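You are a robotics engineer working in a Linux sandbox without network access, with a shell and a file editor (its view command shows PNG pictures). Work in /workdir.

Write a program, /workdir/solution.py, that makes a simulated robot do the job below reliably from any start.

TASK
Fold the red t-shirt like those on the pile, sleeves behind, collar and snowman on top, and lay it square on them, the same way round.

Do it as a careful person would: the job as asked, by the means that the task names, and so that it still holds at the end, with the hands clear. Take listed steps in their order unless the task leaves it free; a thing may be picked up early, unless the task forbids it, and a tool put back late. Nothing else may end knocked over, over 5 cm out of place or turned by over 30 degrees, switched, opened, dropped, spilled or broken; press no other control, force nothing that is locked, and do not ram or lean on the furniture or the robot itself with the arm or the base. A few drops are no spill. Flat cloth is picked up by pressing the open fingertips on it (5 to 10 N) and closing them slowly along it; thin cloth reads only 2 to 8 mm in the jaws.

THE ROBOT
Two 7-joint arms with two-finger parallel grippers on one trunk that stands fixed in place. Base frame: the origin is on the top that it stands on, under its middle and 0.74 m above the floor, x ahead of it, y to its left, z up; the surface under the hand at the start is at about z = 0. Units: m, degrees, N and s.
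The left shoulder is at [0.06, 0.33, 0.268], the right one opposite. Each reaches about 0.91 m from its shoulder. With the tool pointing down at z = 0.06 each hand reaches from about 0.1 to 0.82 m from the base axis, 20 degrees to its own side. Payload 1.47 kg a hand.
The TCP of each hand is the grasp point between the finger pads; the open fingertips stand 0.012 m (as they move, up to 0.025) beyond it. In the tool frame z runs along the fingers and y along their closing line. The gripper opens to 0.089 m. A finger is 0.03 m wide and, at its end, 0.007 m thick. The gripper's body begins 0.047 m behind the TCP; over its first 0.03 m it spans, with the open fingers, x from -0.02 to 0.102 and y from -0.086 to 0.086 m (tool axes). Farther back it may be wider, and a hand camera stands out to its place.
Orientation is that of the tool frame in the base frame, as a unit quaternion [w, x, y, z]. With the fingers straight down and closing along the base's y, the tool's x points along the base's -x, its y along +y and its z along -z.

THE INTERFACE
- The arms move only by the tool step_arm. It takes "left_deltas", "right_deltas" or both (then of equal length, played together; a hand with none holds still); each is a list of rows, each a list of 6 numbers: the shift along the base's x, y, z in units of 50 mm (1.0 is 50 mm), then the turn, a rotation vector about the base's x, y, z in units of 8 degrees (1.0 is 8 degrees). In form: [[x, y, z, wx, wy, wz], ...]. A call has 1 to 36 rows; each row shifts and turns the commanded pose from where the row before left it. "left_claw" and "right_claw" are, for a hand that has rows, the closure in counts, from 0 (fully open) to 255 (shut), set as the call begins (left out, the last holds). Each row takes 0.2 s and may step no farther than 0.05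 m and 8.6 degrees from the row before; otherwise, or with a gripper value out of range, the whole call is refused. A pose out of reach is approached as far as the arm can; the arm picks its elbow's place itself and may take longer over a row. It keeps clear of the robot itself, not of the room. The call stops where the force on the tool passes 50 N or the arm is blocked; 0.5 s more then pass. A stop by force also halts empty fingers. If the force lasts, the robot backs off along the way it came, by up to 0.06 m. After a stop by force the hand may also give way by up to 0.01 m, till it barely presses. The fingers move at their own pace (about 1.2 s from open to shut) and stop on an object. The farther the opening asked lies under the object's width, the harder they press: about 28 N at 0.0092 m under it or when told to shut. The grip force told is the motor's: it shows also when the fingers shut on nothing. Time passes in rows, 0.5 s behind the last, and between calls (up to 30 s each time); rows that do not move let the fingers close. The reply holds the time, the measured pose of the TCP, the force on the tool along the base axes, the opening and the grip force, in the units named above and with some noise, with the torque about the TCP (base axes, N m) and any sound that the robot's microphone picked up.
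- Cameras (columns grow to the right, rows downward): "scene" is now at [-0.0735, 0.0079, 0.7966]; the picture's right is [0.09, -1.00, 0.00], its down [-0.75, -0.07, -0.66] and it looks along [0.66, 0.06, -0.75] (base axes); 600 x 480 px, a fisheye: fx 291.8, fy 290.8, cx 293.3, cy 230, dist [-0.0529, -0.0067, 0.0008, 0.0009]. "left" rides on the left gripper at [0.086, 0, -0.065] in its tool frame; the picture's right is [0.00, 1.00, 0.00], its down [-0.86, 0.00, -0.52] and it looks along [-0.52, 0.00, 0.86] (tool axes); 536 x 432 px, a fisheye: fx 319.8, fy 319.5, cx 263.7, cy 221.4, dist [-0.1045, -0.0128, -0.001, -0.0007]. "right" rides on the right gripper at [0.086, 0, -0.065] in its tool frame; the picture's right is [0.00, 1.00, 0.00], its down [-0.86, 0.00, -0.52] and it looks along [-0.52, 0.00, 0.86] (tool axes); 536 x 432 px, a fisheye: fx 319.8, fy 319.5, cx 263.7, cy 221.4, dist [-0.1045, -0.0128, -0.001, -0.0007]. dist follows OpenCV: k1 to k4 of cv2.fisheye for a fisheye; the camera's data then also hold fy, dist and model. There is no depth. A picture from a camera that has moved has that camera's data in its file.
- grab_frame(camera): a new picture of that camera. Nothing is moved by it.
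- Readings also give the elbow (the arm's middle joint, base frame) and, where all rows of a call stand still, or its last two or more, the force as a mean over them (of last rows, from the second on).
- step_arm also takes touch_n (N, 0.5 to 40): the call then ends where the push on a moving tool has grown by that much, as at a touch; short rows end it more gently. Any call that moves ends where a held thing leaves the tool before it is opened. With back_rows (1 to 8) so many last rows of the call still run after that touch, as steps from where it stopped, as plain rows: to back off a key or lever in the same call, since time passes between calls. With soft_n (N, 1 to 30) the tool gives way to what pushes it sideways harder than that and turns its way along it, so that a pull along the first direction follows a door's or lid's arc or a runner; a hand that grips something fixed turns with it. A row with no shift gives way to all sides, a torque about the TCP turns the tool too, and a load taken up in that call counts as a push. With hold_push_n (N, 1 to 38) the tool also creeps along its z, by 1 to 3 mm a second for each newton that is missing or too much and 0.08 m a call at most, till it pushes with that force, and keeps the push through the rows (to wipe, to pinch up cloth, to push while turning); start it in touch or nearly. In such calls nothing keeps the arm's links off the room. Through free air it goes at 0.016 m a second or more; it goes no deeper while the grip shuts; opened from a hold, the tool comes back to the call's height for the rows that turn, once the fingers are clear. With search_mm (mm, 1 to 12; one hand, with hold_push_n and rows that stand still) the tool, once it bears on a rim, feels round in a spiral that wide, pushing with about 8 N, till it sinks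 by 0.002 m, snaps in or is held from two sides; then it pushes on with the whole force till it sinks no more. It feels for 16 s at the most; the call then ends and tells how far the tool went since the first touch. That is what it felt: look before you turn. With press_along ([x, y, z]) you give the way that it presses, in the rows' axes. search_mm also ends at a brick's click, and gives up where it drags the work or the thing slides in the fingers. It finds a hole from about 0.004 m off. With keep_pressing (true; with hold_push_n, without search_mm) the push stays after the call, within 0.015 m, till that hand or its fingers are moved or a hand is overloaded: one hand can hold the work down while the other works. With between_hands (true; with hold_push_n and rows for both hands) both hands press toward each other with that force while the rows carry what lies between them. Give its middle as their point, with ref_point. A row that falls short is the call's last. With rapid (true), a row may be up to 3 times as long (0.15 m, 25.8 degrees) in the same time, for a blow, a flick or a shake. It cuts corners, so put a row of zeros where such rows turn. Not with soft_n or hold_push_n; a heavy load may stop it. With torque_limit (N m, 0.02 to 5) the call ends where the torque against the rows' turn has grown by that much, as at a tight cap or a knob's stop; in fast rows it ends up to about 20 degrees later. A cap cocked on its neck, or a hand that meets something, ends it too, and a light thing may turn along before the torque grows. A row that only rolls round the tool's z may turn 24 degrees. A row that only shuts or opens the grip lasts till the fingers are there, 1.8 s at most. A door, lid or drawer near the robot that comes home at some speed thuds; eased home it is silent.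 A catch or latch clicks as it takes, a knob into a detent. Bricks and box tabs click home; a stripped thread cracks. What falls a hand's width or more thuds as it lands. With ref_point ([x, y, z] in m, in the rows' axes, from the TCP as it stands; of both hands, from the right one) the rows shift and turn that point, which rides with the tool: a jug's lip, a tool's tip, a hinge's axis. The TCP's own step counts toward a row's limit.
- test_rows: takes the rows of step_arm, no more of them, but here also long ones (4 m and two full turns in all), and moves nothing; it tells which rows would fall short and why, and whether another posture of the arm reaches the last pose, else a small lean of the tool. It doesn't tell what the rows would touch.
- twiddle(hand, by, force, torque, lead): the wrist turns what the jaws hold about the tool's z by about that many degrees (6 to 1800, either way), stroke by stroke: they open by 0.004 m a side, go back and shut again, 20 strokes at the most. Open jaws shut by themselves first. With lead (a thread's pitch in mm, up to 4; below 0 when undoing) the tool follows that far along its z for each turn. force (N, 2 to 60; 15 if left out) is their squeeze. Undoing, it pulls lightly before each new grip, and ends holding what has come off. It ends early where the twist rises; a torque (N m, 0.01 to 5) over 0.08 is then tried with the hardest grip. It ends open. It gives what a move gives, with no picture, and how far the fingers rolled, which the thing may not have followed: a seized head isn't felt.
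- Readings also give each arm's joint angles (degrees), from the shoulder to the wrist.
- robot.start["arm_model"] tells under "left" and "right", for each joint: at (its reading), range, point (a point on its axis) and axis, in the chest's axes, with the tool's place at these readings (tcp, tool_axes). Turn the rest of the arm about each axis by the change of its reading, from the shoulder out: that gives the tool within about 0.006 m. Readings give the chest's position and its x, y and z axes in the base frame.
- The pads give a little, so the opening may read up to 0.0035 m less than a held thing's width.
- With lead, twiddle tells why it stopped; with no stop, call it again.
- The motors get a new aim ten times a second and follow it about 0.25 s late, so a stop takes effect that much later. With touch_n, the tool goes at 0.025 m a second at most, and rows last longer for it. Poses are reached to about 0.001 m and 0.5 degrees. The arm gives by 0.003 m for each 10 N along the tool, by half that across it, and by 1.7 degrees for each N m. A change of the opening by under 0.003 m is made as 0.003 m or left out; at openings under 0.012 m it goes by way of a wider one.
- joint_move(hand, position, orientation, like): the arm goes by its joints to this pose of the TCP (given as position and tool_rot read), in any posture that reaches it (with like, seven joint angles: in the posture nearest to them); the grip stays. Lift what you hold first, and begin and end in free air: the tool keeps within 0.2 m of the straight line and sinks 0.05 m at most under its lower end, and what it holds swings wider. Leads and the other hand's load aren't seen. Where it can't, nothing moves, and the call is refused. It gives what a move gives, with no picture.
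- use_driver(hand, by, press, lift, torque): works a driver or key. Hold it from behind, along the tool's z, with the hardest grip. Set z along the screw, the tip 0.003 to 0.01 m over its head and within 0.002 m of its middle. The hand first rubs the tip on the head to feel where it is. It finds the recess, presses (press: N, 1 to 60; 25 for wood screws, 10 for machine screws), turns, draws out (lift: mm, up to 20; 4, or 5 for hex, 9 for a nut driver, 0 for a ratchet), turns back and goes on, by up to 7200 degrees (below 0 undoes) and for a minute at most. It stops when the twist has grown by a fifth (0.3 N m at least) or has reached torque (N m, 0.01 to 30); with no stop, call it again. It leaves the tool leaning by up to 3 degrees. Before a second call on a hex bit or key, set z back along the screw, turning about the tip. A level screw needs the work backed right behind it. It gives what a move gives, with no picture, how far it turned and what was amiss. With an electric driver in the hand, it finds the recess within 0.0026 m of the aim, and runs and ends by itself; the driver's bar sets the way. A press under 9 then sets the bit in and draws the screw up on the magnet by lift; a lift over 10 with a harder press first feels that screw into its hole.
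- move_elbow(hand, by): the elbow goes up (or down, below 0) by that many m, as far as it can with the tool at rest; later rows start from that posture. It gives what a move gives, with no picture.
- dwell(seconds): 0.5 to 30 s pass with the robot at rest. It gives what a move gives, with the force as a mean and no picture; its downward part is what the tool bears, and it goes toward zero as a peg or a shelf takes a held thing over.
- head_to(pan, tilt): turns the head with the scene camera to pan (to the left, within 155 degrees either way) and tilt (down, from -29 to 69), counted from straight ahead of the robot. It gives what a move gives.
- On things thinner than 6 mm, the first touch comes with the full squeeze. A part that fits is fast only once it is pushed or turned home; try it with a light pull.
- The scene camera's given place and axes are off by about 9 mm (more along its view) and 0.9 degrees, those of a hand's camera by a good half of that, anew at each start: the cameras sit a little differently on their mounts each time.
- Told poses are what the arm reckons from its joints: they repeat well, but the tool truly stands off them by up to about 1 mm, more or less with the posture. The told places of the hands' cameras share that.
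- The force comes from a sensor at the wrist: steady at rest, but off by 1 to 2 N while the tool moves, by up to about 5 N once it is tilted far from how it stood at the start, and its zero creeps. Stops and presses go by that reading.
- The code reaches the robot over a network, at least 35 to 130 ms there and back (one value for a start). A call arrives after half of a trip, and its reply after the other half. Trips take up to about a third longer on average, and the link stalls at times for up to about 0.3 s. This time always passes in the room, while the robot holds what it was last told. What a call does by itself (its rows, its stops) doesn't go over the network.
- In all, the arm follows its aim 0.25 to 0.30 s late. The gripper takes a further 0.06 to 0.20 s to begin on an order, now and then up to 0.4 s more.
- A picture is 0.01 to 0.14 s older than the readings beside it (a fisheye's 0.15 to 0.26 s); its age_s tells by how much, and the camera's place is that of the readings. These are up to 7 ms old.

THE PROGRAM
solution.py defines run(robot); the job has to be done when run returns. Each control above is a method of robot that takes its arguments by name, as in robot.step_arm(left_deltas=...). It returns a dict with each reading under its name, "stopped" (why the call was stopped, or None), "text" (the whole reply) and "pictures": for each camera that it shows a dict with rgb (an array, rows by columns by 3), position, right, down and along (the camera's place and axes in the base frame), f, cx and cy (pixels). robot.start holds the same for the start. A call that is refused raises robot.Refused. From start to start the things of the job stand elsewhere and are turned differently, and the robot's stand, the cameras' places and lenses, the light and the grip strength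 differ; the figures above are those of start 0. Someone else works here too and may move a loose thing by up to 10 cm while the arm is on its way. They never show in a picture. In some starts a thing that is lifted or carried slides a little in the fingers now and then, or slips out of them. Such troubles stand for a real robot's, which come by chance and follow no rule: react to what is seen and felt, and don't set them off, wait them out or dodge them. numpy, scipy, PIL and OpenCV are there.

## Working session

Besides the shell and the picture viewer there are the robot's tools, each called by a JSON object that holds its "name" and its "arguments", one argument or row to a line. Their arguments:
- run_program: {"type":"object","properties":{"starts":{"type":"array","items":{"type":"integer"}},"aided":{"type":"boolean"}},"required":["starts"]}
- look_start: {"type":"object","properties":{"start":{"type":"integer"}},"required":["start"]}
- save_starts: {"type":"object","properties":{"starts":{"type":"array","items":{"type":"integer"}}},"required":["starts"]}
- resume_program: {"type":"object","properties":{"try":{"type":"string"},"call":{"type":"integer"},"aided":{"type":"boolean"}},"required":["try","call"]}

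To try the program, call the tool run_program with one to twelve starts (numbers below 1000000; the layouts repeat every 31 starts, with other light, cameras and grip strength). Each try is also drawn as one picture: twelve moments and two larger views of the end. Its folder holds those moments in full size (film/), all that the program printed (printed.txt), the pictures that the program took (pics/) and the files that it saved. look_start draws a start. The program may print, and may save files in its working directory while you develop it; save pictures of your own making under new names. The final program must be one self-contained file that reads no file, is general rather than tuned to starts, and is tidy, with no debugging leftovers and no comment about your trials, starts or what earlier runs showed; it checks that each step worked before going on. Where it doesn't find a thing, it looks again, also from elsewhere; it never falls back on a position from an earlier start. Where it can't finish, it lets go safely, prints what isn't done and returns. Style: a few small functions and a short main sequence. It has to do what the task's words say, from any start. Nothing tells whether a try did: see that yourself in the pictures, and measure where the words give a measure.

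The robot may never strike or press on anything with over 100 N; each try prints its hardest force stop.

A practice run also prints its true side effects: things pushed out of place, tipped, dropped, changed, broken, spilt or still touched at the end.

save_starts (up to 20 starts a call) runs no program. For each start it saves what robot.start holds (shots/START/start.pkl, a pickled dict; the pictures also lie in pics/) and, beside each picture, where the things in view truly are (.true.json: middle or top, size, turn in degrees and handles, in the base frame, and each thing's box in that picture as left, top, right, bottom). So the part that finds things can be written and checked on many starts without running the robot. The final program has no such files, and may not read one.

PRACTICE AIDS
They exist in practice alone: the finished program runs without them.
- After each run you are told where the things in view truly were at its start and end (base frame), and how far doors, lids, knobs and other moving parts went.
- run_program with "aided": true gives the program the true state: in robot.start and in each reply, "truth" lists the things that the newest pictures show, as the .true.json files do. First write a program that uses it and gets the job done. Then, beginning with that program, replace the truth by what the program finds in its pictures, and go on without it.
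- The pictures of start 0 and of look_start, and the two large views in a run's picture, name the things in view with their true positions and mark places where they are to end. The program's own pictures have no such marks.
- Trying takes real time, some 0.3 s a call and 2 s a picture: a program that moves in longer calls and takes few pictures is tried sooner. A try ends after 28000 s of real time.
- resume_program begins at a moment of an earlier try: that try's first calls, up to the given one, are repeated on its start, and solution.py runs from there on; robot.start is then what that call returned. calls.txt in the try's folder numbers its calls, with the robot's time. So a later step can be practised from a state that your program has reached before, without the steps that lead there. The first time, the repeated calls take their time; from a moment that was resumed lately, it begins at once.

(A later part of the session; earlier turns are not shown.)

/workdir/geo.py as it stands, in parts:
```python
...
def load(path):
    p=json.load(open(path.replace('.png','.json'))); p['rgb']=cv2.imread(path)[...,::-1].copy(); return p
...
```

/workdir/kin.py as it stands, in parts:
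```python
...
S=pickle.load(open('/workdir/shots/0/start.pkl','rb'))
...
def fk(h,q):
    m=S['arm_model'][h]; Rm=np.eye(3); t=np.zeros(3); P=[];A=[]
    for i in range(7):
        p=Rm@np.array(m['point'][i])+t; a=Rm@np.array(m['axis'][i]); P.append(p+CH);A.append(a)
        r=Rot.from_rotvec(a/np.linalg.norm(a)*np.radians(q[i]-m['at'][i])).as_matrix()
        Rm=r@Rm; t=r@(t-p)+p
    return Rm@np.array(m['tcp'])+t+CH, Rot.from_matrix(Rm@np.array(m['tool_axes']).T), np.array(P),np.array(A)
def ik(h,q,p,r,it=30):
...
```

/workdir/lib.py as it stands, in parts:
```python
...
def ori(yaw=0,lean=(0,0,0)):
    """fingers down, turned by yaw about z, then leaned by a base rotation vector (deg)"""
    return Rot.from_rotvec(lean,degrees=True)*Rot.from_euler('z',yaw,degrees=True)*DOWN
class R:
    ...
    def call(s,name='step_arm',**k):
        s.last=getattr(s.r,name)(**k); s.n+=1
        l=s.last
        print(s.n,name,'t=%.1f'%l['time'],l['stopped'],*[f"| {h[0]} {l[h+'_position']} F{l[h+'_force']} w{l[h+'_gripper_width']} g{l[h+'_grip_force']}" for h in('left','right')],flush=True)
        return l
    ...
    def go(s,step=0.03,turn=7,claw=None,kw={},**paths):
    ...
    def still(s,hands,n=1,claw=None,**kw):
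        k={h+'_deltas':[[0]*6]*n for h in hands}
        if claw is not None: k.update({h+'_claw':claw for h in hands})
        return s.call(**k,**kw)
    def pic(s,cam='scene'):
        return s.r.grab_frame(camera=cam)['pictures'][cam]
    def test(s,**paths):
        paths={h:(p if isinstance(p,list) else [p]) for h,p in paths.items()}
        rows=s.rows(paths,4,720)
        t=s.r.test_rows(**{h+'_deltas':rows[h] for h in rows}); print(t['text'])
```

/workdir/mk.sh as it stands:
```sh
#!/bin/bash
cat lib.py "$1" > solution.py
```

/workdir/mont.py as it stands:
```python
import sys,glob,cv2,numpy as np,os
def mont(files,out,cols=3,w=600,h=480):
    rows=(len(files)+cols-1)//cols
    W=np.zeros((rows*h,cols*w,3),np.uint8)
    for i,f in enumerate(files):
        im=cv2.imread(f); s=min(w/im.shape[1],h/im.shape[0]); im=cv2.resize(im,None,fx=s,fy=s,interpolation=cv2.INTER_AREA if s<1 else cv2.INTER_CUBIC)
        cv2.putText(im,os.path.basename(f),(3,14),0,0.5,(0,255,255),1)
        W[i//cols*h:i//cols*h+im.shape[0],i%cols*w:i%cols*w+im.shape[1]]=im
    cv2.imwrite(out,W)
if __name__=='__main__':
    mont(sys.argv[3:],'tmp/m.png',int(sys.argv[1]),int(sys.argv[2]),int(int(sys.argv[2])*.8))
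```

View /workdir/tmp/t.png

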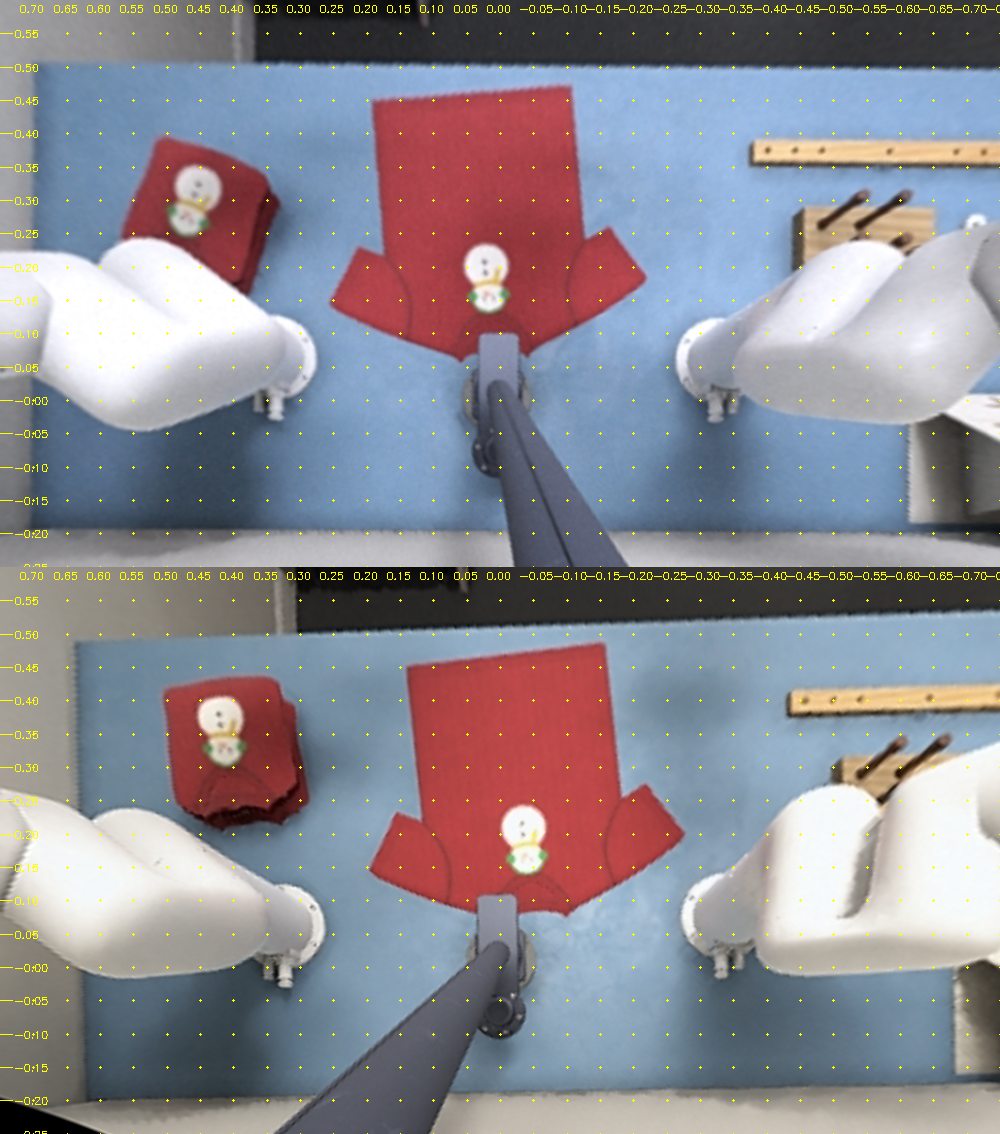

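```bash
cd /workdir; cat > k2.py <<'E'
from kin import *
np.set_printoptions(precision=3,suppress=True,linewidth=150)
def path(h,wps,q=None):
    q=np.array(S[h+'_joint angles'] if q is None else q); x,r,_,_=fk(h,q)
    for p,r1 in wps:
        p=np.array(p); rv=(r1*r.inv()).as_rotvec()
        for s in np.linspace(0,1,20): q,e=ik(h,q,x+(p-x)*s,Rot.from_rotvec(rv*s)*r)
        x,r=p,r1; P=fk(h,q)[2]
        print(h,p,'q',q.round(0),'e%.3f'%e,'elb',P[3],'up',P[2],'wr',P[4])
    return q
if __name__=='__main__':
  path('right',[([.3,-.13,.2],ori(-90)),([.115,-.133,.1],ori(-175)),([.115,-.133,.027],ori(-175)),([.115,-.133,.15],ori(-175)),([.115,-.133,.35],ori(-175)),([.3,-.2,.35],ori(-90)),([.17,-.2,.2],ori(-90)),([.37,-.2,.03],ori(-90))])
  path('right',[([.3,-.13,.2],ori(0)),([.115,-.133,.1],ori(5)),([.115,-.133,.027],ori(5)),([.115,-.133,.15],ori(5))])
  path('left',[([.4,0,.2],ori(0)),([.45,-.105,.027],ori(5)),([.45,-.105,.15],ori(5)),([.45,-.105,.35],ori(5)),([.3,.14,.35],ori(90)),([.17,.14,.2],ori(90)),([.37,.14,.03],ori(90))])
E
python3 k2.py
cat > e2.py <<'E'
def run(robot):
    a=R(robot)
    a.go(right=[([.38,-.2,.25],ori(-90)),([.3,-.2,.2],ori(-175))],step=0.045,turn=8.5)
    print(a.last['text'])
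    for p in ([.115,-.133],[.1,-.133],[.13,-.133],[.15,-.133],[.09,-.1],[.115,-.05],[.1,0.04]):
        print(p); a.test(right=[([*p,.1],ori(-175)),([*p,.025],ori(-175)),([*p,.15],ori(-175)),([*p,.25],ori(-175)),([*p,.35],ori(-175))])
    for p in ([.1,.045],[.12,.045],[.14,.045],[.1,0.1]):
        print(p); a.test(left=[([.3,.1,.2],ori(90)),([*p,.1],ori(185)),([*p,.025],ori(185)),([*p,.15],ori(185)),([*p,.25],ori(185)),([*p,.35],ori(185))])
E
./mk.sh e2.py
```

```text
right [ 0.3  -0.13  0.2 ] q [ 59. -31. -17. 149. -10.  61. -41.] e0.000 elb [ 0.017 -0.431  0.545] up [-0.019 -0.46   0.519] wr [ 0.25  -0.187  0.447]
right [ 0.115 -0.133  0.1  ] q [ 60. -51.  20. 177.  19.  54.  56.] e0.000 elb [-0.055 -0.491  0.491] up [-0.055 -0.527  0.452] wr [ 0.078 -0.199  0.347]
right [ 0.115 -0.133  0.027] q [ 61. -27.  24. 181.  25.  26.  55.] e0.000 elb [-0.003 -0.4    0.551] up [-0.005 -0.447  0.529] wr [ 0.077 -0.199  0.274]
right [ 0.115 -0.133  0.15 ] q [ 58. -58.  17. 171.  16.  66.  56.] e0.000 elb [-0.071 -0.51   0.466] up [-0.072 -0.541  0.424] wr [ 0.078 -0.199  0.397]
right [ 0.115 -0.133  0.35 ] q [ 54. -55.  10. 137.   9.  97.  56.] e0.000 elb [-0.071 -0.494  0.479] up [-0.081 -0.524  0.436] wr [ 0.078 -0.199  0.597]
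right [ 0.3  -0.2   0.35] q [ 78. -49. -29. 130. -22.  95. -34.] e0.000 elb [ 0.045 -0.523  0.494] up [ 0.013 -0.547  0.46 ] wr [ 0.257 -0.263  0.597]
right [ 0.17 -0.2   0.2 ] q [ 74. -73. -18. 167. -17.  85. -20.] e0.000 elb [ 0.    -0.589  0.403] up [-0.019 -0.598  0.355] wr [ 0.143 -0.271  0.447]
right [ 0.37 -0.2   0.03] q [114.  -6. -94. 156. -15.  24. -57.] e0.000 elb [ 0.122 -0.339  0.559] up [ 0.072 -0.357  0.559] wr [ 0.306 -0.242  0.277]
right [ 0.3  -0.13  0.2 ] q [  81.  -37.  -37.  148.  -23.   65. -120.] e0.000 elb [ 0.067 -0.477  0.527] up [ 0.031 -0.505  0.501] wr [ 0.262 -0.196  0.447]
right [ 0.115 -0.133  0.1  ] q [ 88. -51. -19. 177. -18.  53. -98.] e0.000 elb [ 0.071 -0.526  0.492] up [ 0.053 -0.557  0.453] wr [ 0.111 -0.209  0.347]
right [ 0.115 -0.133  0.027] q [ 87. -27. -22. 181. -23.  26. -97.] e0.000 elb [ 0.075 -0.421  0.551] up [ 0.053 -0.464  0.529] wr [ 0.112 -0.209  0.274]
right [ 0.115 -0.133  0.15 ] q [ 90. -58. -16. 171. -15.  66. -98.] e0.000 elb [ 0.074 -0.551  0.467] up [ 0.059 -0.578  0.424] wr [ 0.111 -0.209  0.397]
left [0.4 0.  0.2] q [  48.    2.   -4.  119.    0.   59. -136.] e0.000 elb [0.106 0.284 0.559] up [0.068 0.321 0.561] wr [0.345 0.053 0.447]
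left [ 0.45  -0.105  0.027] q [  50.   37.   -2.  100.    2.   43. -128.] e0.000 elb [0.201 0.164 0.471] up [0.173 0.195 0.502] wr [ 0.398 -0.05   0.274]
left [ 0.45  -0.105  0.15 ] q [  50.   26.   -3.   95.    1.   59. -128.] e0.000 elb [0.174 0.196 0.509] up [0.142 0.231 0.532] wr [ 0.398 -0.049  0.397]
left [ 0.45  -0.105  0.35 ] q [  50.   24.   -3.   65.    1.   91. -128.] e0.000 elb [0.169 0.204 0.515] up [0.136 0.239 0.536] wr [ 0.399 -0.049  0.597]
left [0.3  0.14 0.35] q [ 44. -33.  -4. 127.  -2.  86. -49.] e0.000 elb [-0.023  0.413  0.542] up [-0.057  0.441  0.513] wr [0.242 0.189 0.597]
left [0.17 0.14 0.2 ] q [ 50. -54.   8. 162.   7.  72. -37.] e0.000 elb [-0.078  0.486  0.481] up [-0.092  0.514  0.439] wr [0.124 0.201 0.447]
left [0.37 0.14 0.03] q [ 38.   4.  -6. 151.   1.  25. -59.] e0.000 elb [0.122 0.289 0.556] up [0.078 0.316 0.56 ] wr [0.305 0.179 0.277]
```

{"name": "run_program", "arguments": {
  "starts": [0],
  "aided": true
}}

```text
start 0: the program ran to its end; ended at 6 s after 12 calls; force stops 0; side effects: none; picture: runs/005_start0/film.png
truly, at the start (base frame, m): red t-shirt middle [0.255, -0.03, 0.002], its own corners (two of the hem, then the upper outer ends) [[0.473, -0.163, 0.002], [0.446, 0.137, 0.003], [0.134, 0.19, 0.003], [0.174, -0.269, 0.003]], the middle of its top edge [0.076, -0.046, 0.002], 100% lying open; folded red t-shirt middle [0.268, 0.35, 0.051], turned 76.0 degrees; folded red t-shirt middle [0.272, 0.357, 0.03], turned 78.0 degrees; yarn peg middle [0.253, -0.52, 0.065], turned 90.0 degrees; folded red t-shirt middle [0.266, 0.352, 0.01], turned 75.0 degrees; yarn peg middle [0.197, -0.52, 0.065], turned 90.0 degrees; yarn peg middle [0.253, -0.575, 0.065], turned 90.0 degrees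; yarn peg middle [0.197, -0.575, 0.065], turned 90.0 degrees
truly, at the end (base frame, m): red t-shirt middle [0.255, -0.03, 0.002], its own corners (two of the hem, then the upper outer ends) [[0.473, -0.163, 0.002], [0.446, 0.137, 0.003], [0.134, 0.19, 0.003], [0.174, -0.269, 0.003]], the middle of its top edge [0.076, -0.046, 0.002], 100% lying open; folded red t-shirt middle [0.268, 0.35, 0.051], turned 76.0 degrees; yarn peg middle [0.253, -0.52, 0.065], turned 90.0 degrees; folded red t-shirt middle [0.272, 0.357, 0.03], turned 78.0 degrees; yarn peg middle [0.197, -0.52, 0.065], turned 90.0 degrees; folded red t-shirt middle [0.266, 0.352, 0.01], turned 75.0 degrees; yarn peg middle [0.253, -0.575, 0.065], turned 90.0 degrees; yarn peg middle [0.197, -0.575, 0.065], turned 90.0 degrees; peg block middle [0.225, -0.59, 0.015], turned 90.0 degrees
1 step_arm t=4.8 None | l [0.4458, 0.1244, 0.239] F[0.1, -0.1, 0.2] w0.0888 g0.0 | r [0.3007, -0.2003, 0.1999] F[-0.8, 0.8, -0.2] w0.0888 g0.0
time: 4.8
left_position: [0.4458, 0.1244, 0.239]
left_tool_rot: [0.0, 0.0, 1.0, 0.0]
left_force: [0.1, -0.1, 0.2]
left_torque: [0.02, 0.01, 0.0]
left_gripper_width: 0.0888
left_grip_force: 0.0
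left_joint angles: [40.3, -6.6, -11.7, 122.3, -1.5, 64.3, -150.8]
left_elbow: [0.08, 0.327, 0.5648]
right_position: [0.3007, -0.2003, 0.1999]
right_tool_rot: [0.002, 0.999, 0.041, 0.0]
right_force: [-0.8, 0.8, -0.2]
right_torque: [-0.12, -0.11, 0.0]
right_gripper_width: 0.0888
right_grip_force: 0.0
right_joint angles: [35.5, -39.3, -6.4, 155.2, -4.7, 64.0, 27.9]
right_elbow: [-0.055, -0.4188, 0.5279]
right joints allow a turn about the tool's z of: [200.0, -270.0]
chest position: [-0.0002, -0.0001, 0.268]
chest axes: [[1.0, 0.0, 0.0], [0.0, 1.0, 0.0], [0.0, 0.0, 1.0]]
head pan, tilt: [5.2, 48.5]
[0.115, -0.133]
every row is in reach
[0.1, -0.133]
every row is in reach
[0.13, -0.133]
every row is in reach
[0.15, -0.133]
every row is in reach
[0.09, -0.1]
every row is in reach
[0.115, -0.05]
every row is in reach
[0.1, 0.04]
every row is in reach
[0.1, 0.045]
every row is in reach
[0.12, 0.045]
every row is in reach
[0.14, 0.045]
every row is in reach
[0.1, 0.1]
every row is in reach
```

```bash
cd /workdir; cat >> lib.py <<'E'
def shirt_truth(l):
    return next((t for t in l.get('truth',[]) if t['name']=='red t-shirt'),None)
def frame(t):
    c=np.array(t['own_corners'])[:,:2]; neck=np.array(t['neck'][:2]); hem=(c[0]+c[1])/2
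    u=hem-neck; u/=np.linalg.norm(u); return neck,u,np.array([-u[1],u[0]])
class Bar:
    def __init__(s,o,u,u0,u1):
        s.o=np.r_[o,0]; s.u=np.r_[u,0]; s.v=np.array([-u[1],u[0],0]); s.u0,s.u1=u0,u1; s.yaw=np.degrees(np.arctan2(u[1],u[0]))
    def at(s,*wps):
        out={'left':[],'right':[]}
        for w in wps:
            v,z,roll,st=(*w,0,0)[:4]
            r=ori(s.yaw+180,s.u*roll)
            out['right'].append((s.o+s.u*(s.u0-st/2)+s.v*v+[0,0,z],r)); out['left'].append((s.o+s.u*(s.u1+st/2)+s.v*v+[0,0,z],r))
        return out
B=['left','right']
def pics(a,cams=('scene','left','right')):
    for c in cams: a.pic(c)
    print('   truth',shirt_truth(a.last))
E
cat > e3.py <<'E'
def run(robot):
    a=R(robot); t=time.time()
    o,u,v=frame(shirt_truth(robot.start))
    b=Bar(o,u,0.04,0.355)
    a.call('head_to',pan=0,tilt=65)
    a.go(right=[([.36,-.25,.25],ori(-90)),([.25,-.2,.2],ori(-175))],left=[([.45,.1,.2],ori(90)),([.45,.05,.18],ori(185))],step=0.045,turn=8.5,claw=135)
    a.go(**b.at((-0.09,0.1),(-0.09,0.032)))
    a.still(B,5,hold_push_n=7)
    a.still(B,4,claw=255,hold_push_n=7)
    pics(a)
    a.go(**b.at((-0.09,0.05),(-0.06,0.12)),step=0.02)
    pics(a)
    a.go(**b.at((-0.03,0.25),(-0.06,0.35)),step=0.02)
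    pics(a)
    a.go(**b.at((-0.05,0.32),(0.11,0.18)),step=0.015)
    pics(a)
    a.go(**b.at((0.01,0.11,20)),step=0.015)
    pics(a)
    a.go(**b.at((-0.08,0.03,40)),step=0.015)
    pics(a)
    a.still(B,4,claw=170)
    pics(a,['left'])
    a.go(**b.at((-0.12,0.06,40),(-0.12,0.15,0)),step=0.02)
    a.go(right=([.25,-.28,.22],ori(-175)),left=([.45,0.0,.25],ori(185)))
    pics(a)
    print(time.time()-t)
E
./mk.sh e3.py
```

```text
(no output)
```

{"name": "run_program", "arguments": {
  "starts": [0],
  "aided": true
}}

```text
start 0: the program ran to its end; ended at 37 s after 35 calls; force stops 0; side effects: none; picture: runs/006_start0/film.png
truly, at the start (base frame, m): red t-shirt middle [0.255, -0.03, 0.002], its own corners (two of the hem, then the upper outer ends) [[0.473, -0.163, 0.002], [0.446, 0.137, 0.003], [0.134, 0.19, 0.003], [0.174, -0.269, 0.003]], the middle of its top edge [0.076, -0.046, 0.002], 100% lying open; folded red t-shirt middle [0.268, 0.35, 0.051], turned 76.0 degrees; folded red t-shirt middle [0.272, 0.357, 0.03], turned 78.0 degrees; yarn peg middle [0.253, -0.52, 0.065], turned 90.0 degrees; folded red t-shirt middle [0.266, 0.352, 0.01], turned 75.0 degrees; yarn peg middle [0.197, -0.52, 0.065], turned 90.0 degrees; yarn peg middle [0.253, -0.575, 0.065], turned 90.0 degrees; yarn peg middle [0.197, -0.575, 0.065], turned 90.0 degrees
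truly, at the end (base frame, m): red t-shirt middle [0.253, -0.004, 0.008], its own corners (two of the hem, then the upper outer ends) [[0.457, -0.035, 0.002], [0.453, 0.011, 0.001], [0.179, -0.072, 0.001], [0.149, 0.034, 0.014]], the middle of its top edge [0.076, -0.003, 0.002], 51% lying open; folded red t-shirt middle [0.268, 0.35, 0.051], turned 76.0 degrees; folded red t-shirt middle [0.266, 0.352, 0.01], turned 75.0 degrees; folded red t-shirt middle [0.272, 0.357, 0.03], turned 78.0 degrees
 g27.3
   truth {'name': 'red t-shirt', 'centre': [0.248, 0.059, 0.073], 'corners': [[0.452, 0.001, 0.009], [0.449, 0.103, 0.133], [0.054, 0.074, 0.134], [0.147, -0.052, 0.005]], 'top_z': 0.172, 'own_corners': [[0.451, 0.085, 0.116], [0.452, 0.009, 0.002], [0.179, -0.071, 0.001], [0.144, 0.043, 0.039]], 'lies_open': 0.35, 'neck': [0.067, 0.071, 0.083]}
9 step_arm t=29.3 None | l [0.4291, -0.006, 0.1098] F[-0.2, 0.2, -0.1] w0.0036 g10.4 | r [0.1155, -0.0328, 0.1104] F[-0.3, 0.4, 0.0] w0.0041 g27.7
   truth {'name': 'red t-shirt', 'centre': [0.252, 0.014, 0.032], 'corners': [[0.456, -0.004, 0.078], [0.451, 0.096, 0.012], [0.055, 0.054, 0.011], [0.06, -0.013, 0.072]], 'top_z': 0.103, 'own_corners': [[0.459, 0.002, 0.044], [0.452, 0.01, 0.002], [0.179, -0.071, 0.001], [0.148, 0.038, 0.013]], 'lies_open': 0.38, 'neck': [0.071, 0.01, 0.027]}
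10 step_arm t=32.8 None | l [0.4326, -0.0454, 0.0744] F[-0.6, 0.1, -0.2] w0.0036 g10.5 | r [0.1179, -0.0652, 0.0812] F[0.0, 0.7, -0.6] w0.0041 g28.3
   truth {'name': 'red t-shirt', 'centre': [0.253, 0.001, 0.02], 'corners': [[0.459, -0.038, 0.043], [0.452, 0.091, 0.002], [0.056, 0.047, 0.006], [0.084, -0.058, 0.06]], 'top_z': 0.075, 'own_corners': [[0.46, -0.031, 0.009], [0.453, 0.01, 0.002], [0.179, -0.071, 0.001], [0.149, 0.034, 0.013]], 'lies_open': 0.44, 'neck': [0.073, -0.001, 0.015]}
11 step_arm t=35.0 None | l [0.4325, -0.0453, 0.0741] F[-0.2, 0.1, -0.1] w0.0295 g0.0 | r [0.1182, -0.0648, 0.0814] F[0.0, 0.6, -0.4] w0.03 g0.0
   truth {'name': 'red t-shirt', 'centre': [0.253, -0.004, 0.008], 'corners': [[0.456, -0.079, 0.009], [0.452, 0.089, 0.006], [0.057, 0.045, 0.005], [0.097, -0.086, 0.009]], 'top_z': 0.025, 'own_corners': [[0.457, -0.035, 0.002], [0.453, 0.011, 0.001], [0.179, -0.072, 0.001], [0.149, 0.034, 0.014]], 'lies_open': 0.51, 'neck': [0.076, -0.003, 0.002]}
12 step_arm t=35.8 None | l [0.4346, -0.063, 0.0716] F[-0.1, 0.0, 0.1] w0.0295 g0.0 | r [0.1182, -0.0648, 0.0814] F[-0.1, 0.5, -0.7] w0.03 g0.0
13 step_arm t=36.8 None | l [0.4354, -0.0576, 0.0894] F[-0.2, 0.1, 0.0] w0.0295 g0.1 | r [0.1181, -0.0649, 0.0814] F[0.0, 0.5, -0.6] w0.03 g0.2
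   truth {'name': 'red t-shirt', 'centre': [0.253, -0.004, 0.008], 'corners': [[0.456, -0.079, 0.009], [0.452, 0.089, 0.006], [0.057, 0.045, 0.005], [0.097, -0.086, 0.009]], 'top_z': 0.025, 'own_corners': [[0.457, -0.035, 0.002], [0.453, 0.011, 0.001], [0.179, -0.072, 0.001], [0.149, 0.034, 0.014]], 'lies_open': 0.51, 'neck': [0.076, -0.003, 0.002]}
217.36962819099426
```

```bash
cd /workdir; cut -c1-420 runs/006_start0/printed.txt | head -14; cat runs/006_start0/calls.txt | tr '\n' ';'; python3 mont.py 4 450 $(ls runs/006_start0/pics/*scene.png)
```

```text
1 head_to t=1.2 None | l [0.4457, 0.1245, 0.2391] F[0.1, -0.1, 0.0] w0.0888 g0.0 | r [0.3813, -0.2616, 0.2995] F[-0.4, 0.0, 0.1] w0.0888 g0.1
2 step_arm t=6.4 None | l [0.4505, 0.0496, 0.1793] F[-0.4, -0.1, 0.1] w0.0424 g0.0 | r [0.2504, -0.1997, 0.1987] F[-0.4, 0.5, -0.3] w0.0424 g0.0
3 step_arm t=8.8 None | l [0.4366, -0.1056, 0.0326] F[0.1, -0.1, 0.5] w0.0424 g0.0 | r [0.1233, -0.1323, 0.033] F[-0.2, -0.1, -0.1] w0.0424 g0.0
4 step_arm t=10.4 None | l [0.4379, -0.1064, 0.0258] F[-1.6, 1.3, 7.7] w0.0424 g1.0 | r [0.1239, -0.1306, 0.0262] F[-0.7, -0.6, 6.8] w0.0424 g0.4
5 step_arm t=16.6 None | l [0.438, -0.1067, 0.0268] F[-1.2, 0.6, 7.2] w0.0041 g10.6 | r [0.124, -0.1295, 0.0268] F[0.9, -0.3, 9.2] w0.0041 g27.7
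   truth {'name': 'red t-shirt', 'centre': [0.258, -0.04, 0.003], 'corners': [[0.472, -0.146, 0.002], [0.454, 0.116, 0.002], [0.143, 0.174, 0.002], [0.164, -0.248, 0.002]], 'top_z': 0.022, 'own_corners': [[0.472, -0.146, 0.002], [0.454, 0.116, 0.002], [0.143, 0.174, 0.002], [0.164, -0.248, 0.002]], 'lies_open': 0.96, 'neck': [0.08, -0.061, 0.002]}
6 step_arm t=18.8 None | l [0.434, -0.0732, 0.1155] F[-0.4, 0.1, -0.1] w0.0041 g10.6 | r [0.1213, -0.1051, 0.118] F[0.1, 0.4, -0.1] w0.0041 g27.7
   truth {'name': 'red t-shirt', 'centre': [0.254, -0.029, 0.033], 'corners': [[0.447, 0.105, 0.002], [0.144, 0.166, 0.003], [0.066, -0.092, 0.078], [0.46, -0.082, 0.085]], 'top_z': 0.11, 'own_corners': [[0.464, -0.078, 0.05], [0.447, 0.105, 0.002], [0.135, 0.157, 0.002], [0.16, -0.154, 0.001]], 'lies_open': 0.7, 'neck': [0.077, -0.069, 0.032]}
7 step_arm t=22.3 None | l [0.4348, -0.0759, 0.3498] F[-0.9, 0.1, -0.1] w0.0041 g11.0 | r [0.1202, -0.1021, 0.3501] F[-0.2, 0.8, -0.4] w0.0041 g27.4
   truth {'name': 'red t-shirt', 'centre': [0.26, -0.089, 0.226], 'corners': [[0.462, -0.098, 0.106], [0.464, -0.07, 0.301], [0.068, -0.098, 0.304], [0.067, -0.103, 0.202]], 'top_z': 0.342, 'own_corners': [[0.465, -0.085, 0.284], [0.462, -0.087, 0.105], [0.162, -0.086, 0.024], [0.158, -0.117, 0.208]], 'lies_open': 0.13, 'neck': [0.081, -0.101, 0.253]}
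8 step_arm t=26.7 None | l [0.42, 0.0939, 0.181] F[-0.5, 0.3, -0.1] w0.0041 g10.1 | r [0.1061, 0.0668, 0.1805] F[0.2, 0.8, -0.7] w0.0041 g27.3
   truth {'name': 'red t-shirt', 'centre': [0.248, 0.059, 0.073], 'corners': [[0.452, 0.001, 0.009], [0.449, 0.103, 0.133], [0.054, 0.074, 0.134], [0.147, -0.052, 0.005]], 'top_z': 0.172, 'own_corners': [[0.451, 0.085, 0.116], [0.452, 0.009, 0.002], [0.179, -0.071, 0.001], [0.144, 0.043, 0.039]], 'lies_open': 0.35, 'neck': [0.067, 0.071, 0.083]}
9 step_arm t=29.3 None | l [0.4291, -0.006, 0.1098] F[-0.2, 0.2, -0.1] w0.0036 g10.4 | r [0.1155, -0.0328, 0.1104] F[-0.3, 0.4, 0.0] w0.0041 g27.7
   truth {'name': 'red t-shirt', 'centre': [0.252, 0.014, 0.032], 'corners': [[0.456, -0.004, 0.078], [0.451, 0.096, 0.012], [0.055, 0.054, 0.011], [0.06, -0.013, 0.072]], 'top_z': 0.103, 'own_corners': [[0.459, 0.002, 0.044], [0.452, 0.01, 0.002], [0.179, -0.071, 0.001], [0.148, 0.038, 0.013]], 'lies_open': 0.38, 'neck': [0.071, 0.01, 0.027]}
1 1.2 s head_to;2 6.4 s step_arm;3 8.8 s step_arm;4 10.4 s step_arm;5 16.6 s step_arm;6 16.6 s grab_frame;7 16.7 s grab_frame;8 16.8 s grab_frame;9 18.8 s step_arm;10 18.8 s grab_frame;11 18.9 s grab_frame;12 19.0 s grab_frame;13 22.3 s step_arm;14 22.4 s grab_frame;15 22.4 s grab_frame;16 22.5 s grab_frame;17 26.7 s step_arm;18 26.8 s grab_frame;19 26.8 s grab_frame;20 26.9 s grab_frame;21 29.3 s step_arm;22 29.4 s grab_frame;23 29.4 s grab_frame;24 29.5 s grab_frame;25 32.8 s step_arm;26 32.8 s grab_frame;27 32.9 s grab_frame;28 33.0 s grab_frame;29 35.0 s step_arm;30 35.0 s grab_frame;31 35.8 s step_arm;32 36.8 s step_arm;33 36.8 s grab_frame;34 36.9 s grab_frame;35 37.0 s grab_frame;
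```

View /workdir/tmp/m.png

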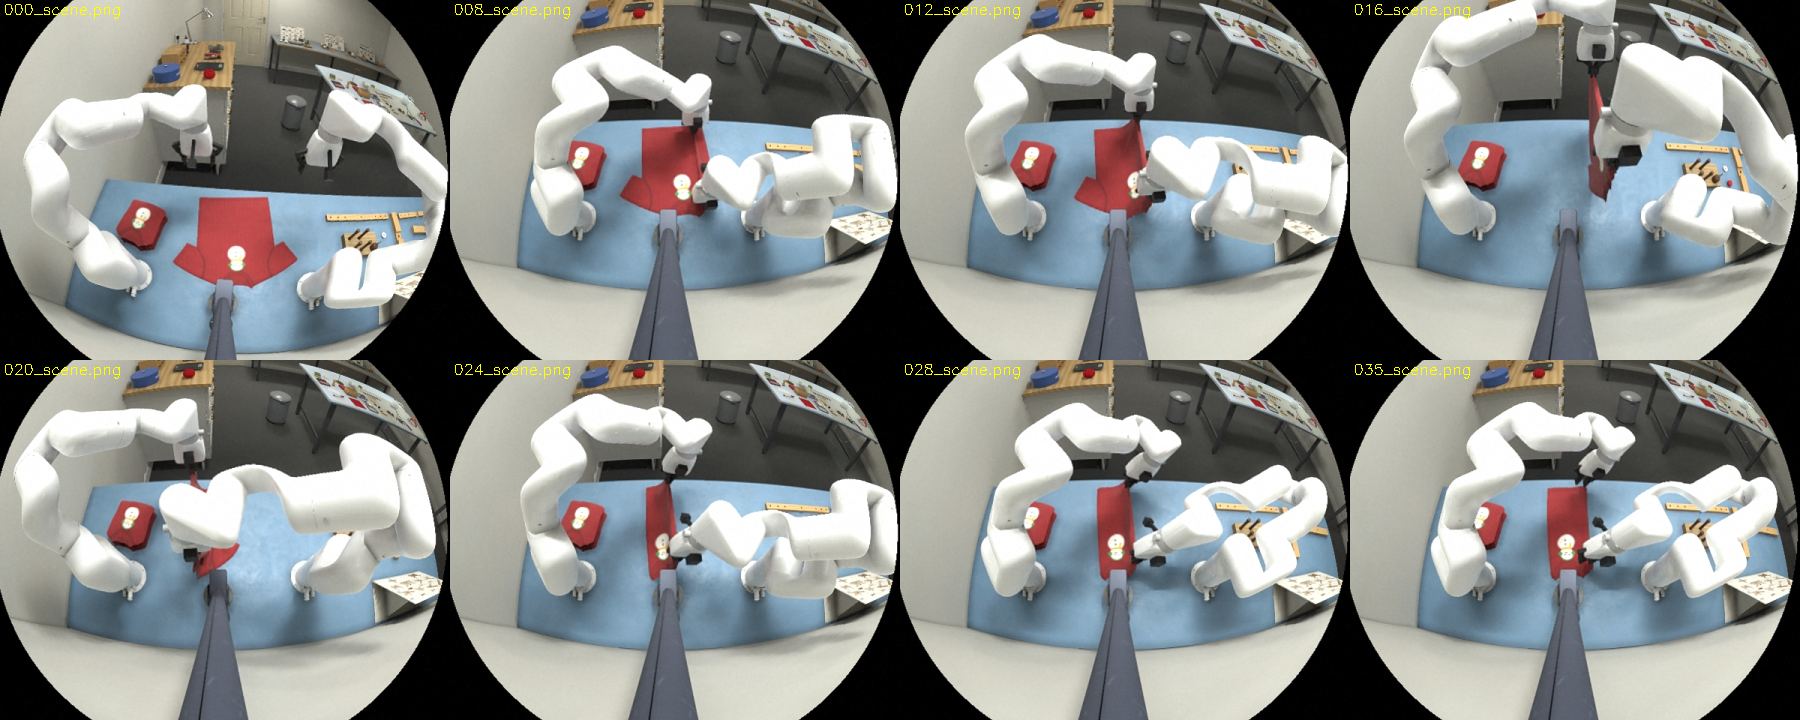

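```bash
cd /workdir; python3 mont.py 4 450 $(ls runs/006_start0/pics/*left.png | tail -8)
```

```text
(no output)
```

View /workdir/tmp/m.png

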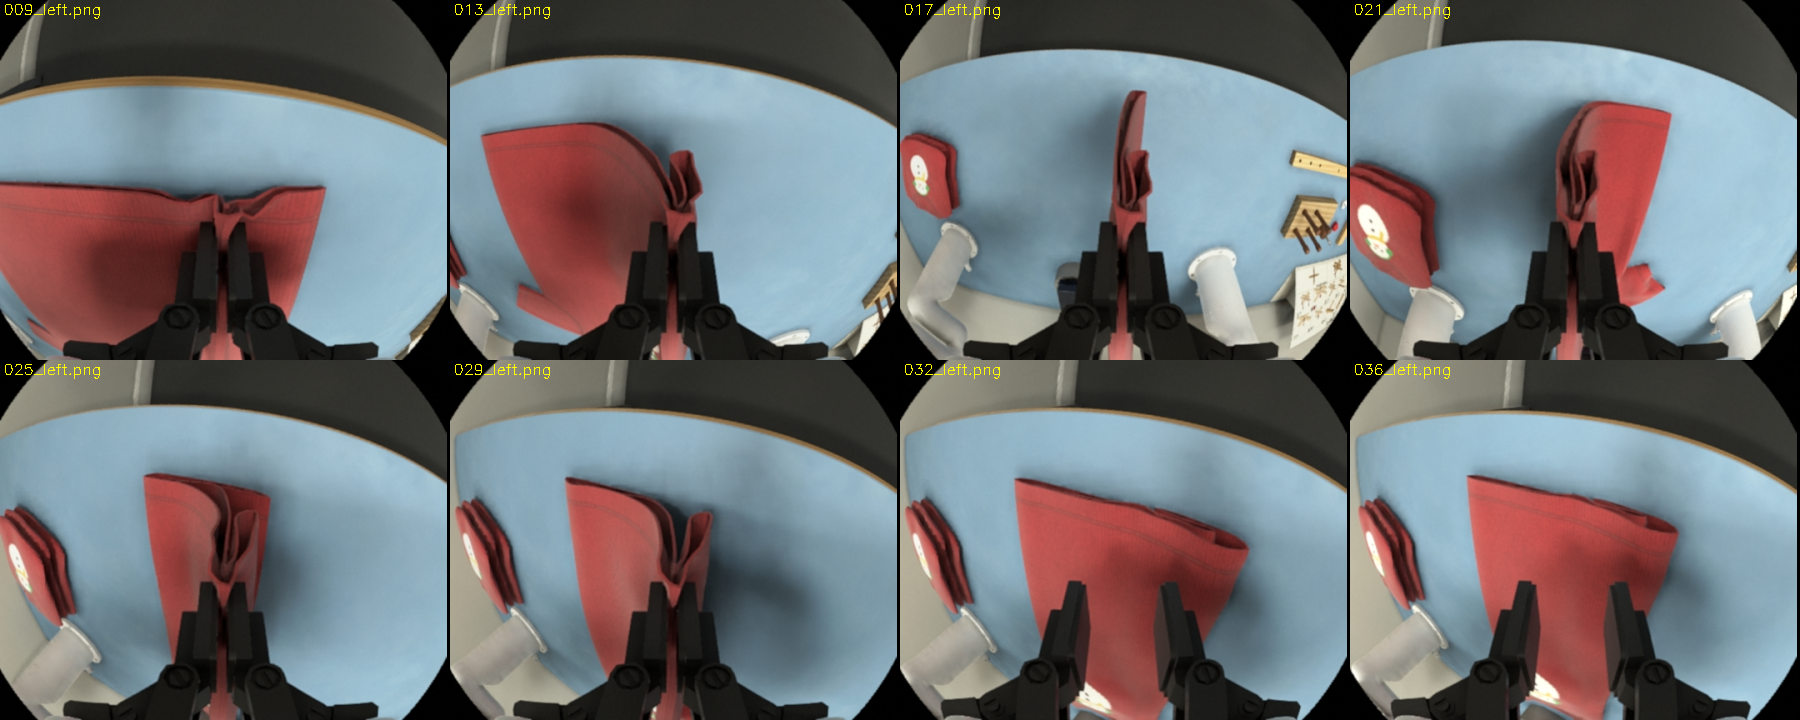

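```bash
cd /workdir; cat > k3.py <<'E'
from kin import *
import json
np.set_printoptions(precision=3,suppress=True,linewidth=170)
piles=[]
for i in range(31):
    t=json.load(open(f'shots/{i}/pics/000_scene.true.json'))
    p=max([o for o in t['things'] if o['name'].startswith('folded')],key=lambda o:o['centre'][2]); piles.append((p['centre'][:2],p['yaw']-90))
def follow(h,q,wps,show=False):
    q=np.array(q,float); x,r,_,_=fk(h,q); Q=[];U=[];E=0
    for p,r1 in wps:
        p=np.array(p); rv=(r1*r.inv()).as_rotvec()
        for s in np.linspace(0,1,7)[1:]:
            q,e=ik(h,q,x+(p-x)*s,Rot.from_rotvec(rv*s)*r); Q.append(q); U.append(fk(h,q)[2]); E=max(E,e)
        x,r=p,r1
    return q,np.array(Q),np.array(U),E
if __name__=='__main__':
  qL=follow('left',S['left_joint angles'],[([.45,.1,.2],ori(90)),([.45,.05,.18],ori(185)),([.28,.05,.15],ori(275)),([.28,.05,.03],ori(275))])[0]
  qR=follow('right',S['right_joint angles'],[([.36,-.25,.25],ori(-90)),([.25,-.2,.2],ori(-175)),([.28,-.08,.15],ori(-265)),([.28,-.08,.03],ori(-265))])[0]
  qR2=follow('right',S['right_joint angles'],[([.36,-.25,.25],ori(-85)),([.28,-.08,.03],ori(-85))])[0]
  print(qL,qR,qR2)
  for i in (1,5,9,10,12,16,24,26):
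    c,al=piles[i]; c=np.r_[c,0]; u=np.array([np.cos(np.radians(al)),np.sin(np.radians(al)),0]); v=np.array([-u[1],u[0],0])
    for h,q,sg,yaw in (('left',qL,1,270),('right',qR,-1,90),('right',qR2,-1,270)):
        x,r,_,_=fk(h,q)
        w=[(x+[0,0,.27],r)]+[(c+u*du+v*sg*.065+[0,0,z],ori(al+yaw,v*le)) for du,z,le in ((-0.09,0.30,20),(0,0.17,30),(0.1,0.085,40))]
        q1,Q,U,E=follow(h,q,w)
        print(i,al,h,yaw,'e%.3f'%E,'min',Q.min(0).round(),'max',Q.max(0).round(),'upx %.2f upy %.2f'%(U[:,2:4,0].min(),U[:,2:5,1].max()))
E
python3 k3.py
```

```text
[ 45.193   3.302   6.506 152.541  -0.904  24.183 147.513] [  5.837  -0.413  42.928 157.147   0.717  23.139 133.104] [ 69.923  -0.304 -21.319 157.128  -0.281  23.146 -46.137]
1 -20.0 left 270 e0.000 min [  35.  -67. -110.  123.  -45.   34.   78.] max [107.  -5.   7. 152.   3. 122. 146.] upx -0.16 upy 0.52
1 -20.0 right 90 e0.035 min [  7. -34.  28.  23. -19.  34. 117.] max [ 69.  79.  63. 156.  19.  92. 196.] upx -0.10 upy 0.26
1 -20.0 right 270 e0.034 min [ 47. -30. -22.  23. -10.  33. -41.] max [ 79.  79.  38. 156.  21.  92.  11.] upx 0.01 upy 0.26
5 -26.0 left 270 e0.000 min [ 38. -47. -47. 112. -25.  34.  63.] max [ 52.  31.   7. 152.   5. 107. 146.] upx -0.11 upy 0.46
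5 -26.0 right 90 e0.000 min [  6. -34.  29.  66. -11.  34. 117.] max [ 39.  61.  59. 156.  19.  81. 199.] upx -0.10 upy 0.18
5 -26.0 right 270 e0.000 min [ 51. -30. -22.  65. -10.  33. -41.] max [ 77.  49.  -7. 156.  44.  83.   0.] upx 0.01 upy 0.18
9 25.0 left 270 e0.000 min [ 28. -56. -62. 119. -10.  34.  77.] max [ 46.  31.   7. 152.  23. 106. 146.] upx -0.15 upy 0.46
9 25.0 right 90 e0.129 min [  8. -34.  20.  28. -19.  34. 117.] max [ 53.  73.  52. 156.  19. 115. 144.] upx -0.10 upy 0.20
9 25.0 right 270 e0.129 min [ 47. -30. -22.  28. -10.  33. -55.] max [ 77.  74.  20. 156.  24. 116. -38.] upx 0.01 upy 0.20
10 -24.0 left 270 e0.000 min [ 36. -45. -57. 107. -30.  34.  55.] max [ 52.  37.   7. 152.   6. 106. 146.] upx -0.11 upy 0.46
10 -24.0 right 90 e0.011 min [  6. -34.  29.  17. -14.  34. 117.] max [ 64.  75.  58. 156.  19. 101. 192.] upx -0.10 upy 0.22
10 -24.0 right 270 e0.010 min [ 42. -30. -22.  16. -10.  33. -41.] max [ 76.  72.  17. 156.  23. 101.   8.] upx 0.01 upy 0.22
12 4.0 left 270 e0.000 min [ 28. -41. -44.  99. -11.  34.  75.] max [ 45.  38.   7. 152.  17. 102. 146.] upx -0.10 upy 0.44
12 4.0 right 90 e0.079 min [  8. -34.  27.  19. -13.  34. 117.] max [ 46.  80.  52. 156.  19. 110. 162.] upx -0.10 upy 0.16
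12 4.0 right 270 e0.079 min [ 40. -30. -22.  19. -10.  33. -42.] max [ 76.  80.  27. 156.  32. 111. -36.] upx 0.01 upy 0.17
16 31.0 left 270 e0.000 min [  26.  -67. -115.  128.  -19.   34.  109.] max [ 92.  -5.   7. 152.   5. 113. 146.] upx -0.18 upy 0.52
16 31.0 right 90 e0.144 min [  8. -34.  19.  28. -21.  34. 117.] max [ 59.  73.  53. 156.  19. 116. 144.] upx -0.10 upy 0.22
16 31.0 right 270 e0.144 min [ 52. -30. -22.  29. -10.  33. -56.] max [ 78.  73.  19. 156.  21. 116. -38.] upx 0.01 upy 0.22
24 25.0 left 270 e0.000 min [  25.  -68. -112.  121.  -28.   34.  112.] max [ 90.  -5.   7. 152.   4. 117. 146.] upx -0.18 upy 0.56
24 25.0 right 90 e0.156 min [  8. -34.  21.  32. -17.  34. 117.] max [ 62.  72.  54. 156.  19. 109. 152.] upx -0.10 upy 0.23
24 25.0 right 270 e0.156 min [ 51. -30. -22.  31. -10.  33. -49.] max [ 79.  72.  22. 156.  19. 109. -38.] upx 0.01 upy 0.23
26 -28.0 left 270 e0.000 min [ 37. -56. -67. 121. -34.  34.  55.] max [ 65.  31.   7. 152.   5. 113. 146.] upx -0.13 upy 0.48
26 -28.0 right 90 e0.000 min [  7. -34.  29.  37. -18.  34. 117.] max [ 58.  65.  60. 156.  19.  90. 204.] upx -0.10 upy 0.23
26 -28.0 right 270 e0.000 min [ 53. -30. -22.  36. -10.  33. -41.] max [ 78.  52.  -2. 156.  43.  91.  11.] upx 0.01 upy 0.24
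```

```bash
cd /workdir; cat > e4.py <<'E'
def run(robot):
    a=R(robot); t=time.time()
    zt,roll,zf,vf={5.2:(0.195,0,0.035,-0.055),-22.5:(0.195,12,0.05,-0.055),26.0:(0.205,12,0.035,-0.065)}[robot.start['head pan, tilt'][0]]
    o,u,v=frame(shirt_truth(robot.start))
    b=Bar(o,u,0.04,0.355)
    a.call('head_to',pan=0,tilt=65)
    a.go(right=[([.36,-.25,.25],ori(-90)),([.25,-.2,.2],ori(-175))],left=[([.45,.1,.2],ori(90)),([.45,.05,.18],ori(185))],step=0.045,turn=8.5,claw=135)
    a.go(**b.at((-0.09,0.1),(-0.09,0.032)))
    a.still(B,4,hold_push_n=7)
    a.still(B,1,claw=255,hold_push_n=7)
    a.go(**b.at((-0.09,0.05),(-0.06,0.12),(-0.03,0.25),(-0.05,0.35)),step=0.025,claw=255)
    a.go(**b.at((-0.04,0.32),(0.11,zt)),step=0.015)
    a.go(**b.at((0.02,0.12,roll),(vf,zf,roll)),step=0.015)
    pics(a,['left'])
    a.still(B,2,claw=170)
    pics(a,['left'])
    a.go(**b.at((vf-0.02,0.075,roll),(vf-0.02,0.15,0)),step=0.02)
    a.go(right=([.27,-.25,.25],ori(-175)),left=([.25,0.03,.28],ori(185)),claw=0)
    pics(a,['left','scene'])
    print(time.time()-t)
E
./mk.sh e4.py
```

```text
(no output)
```

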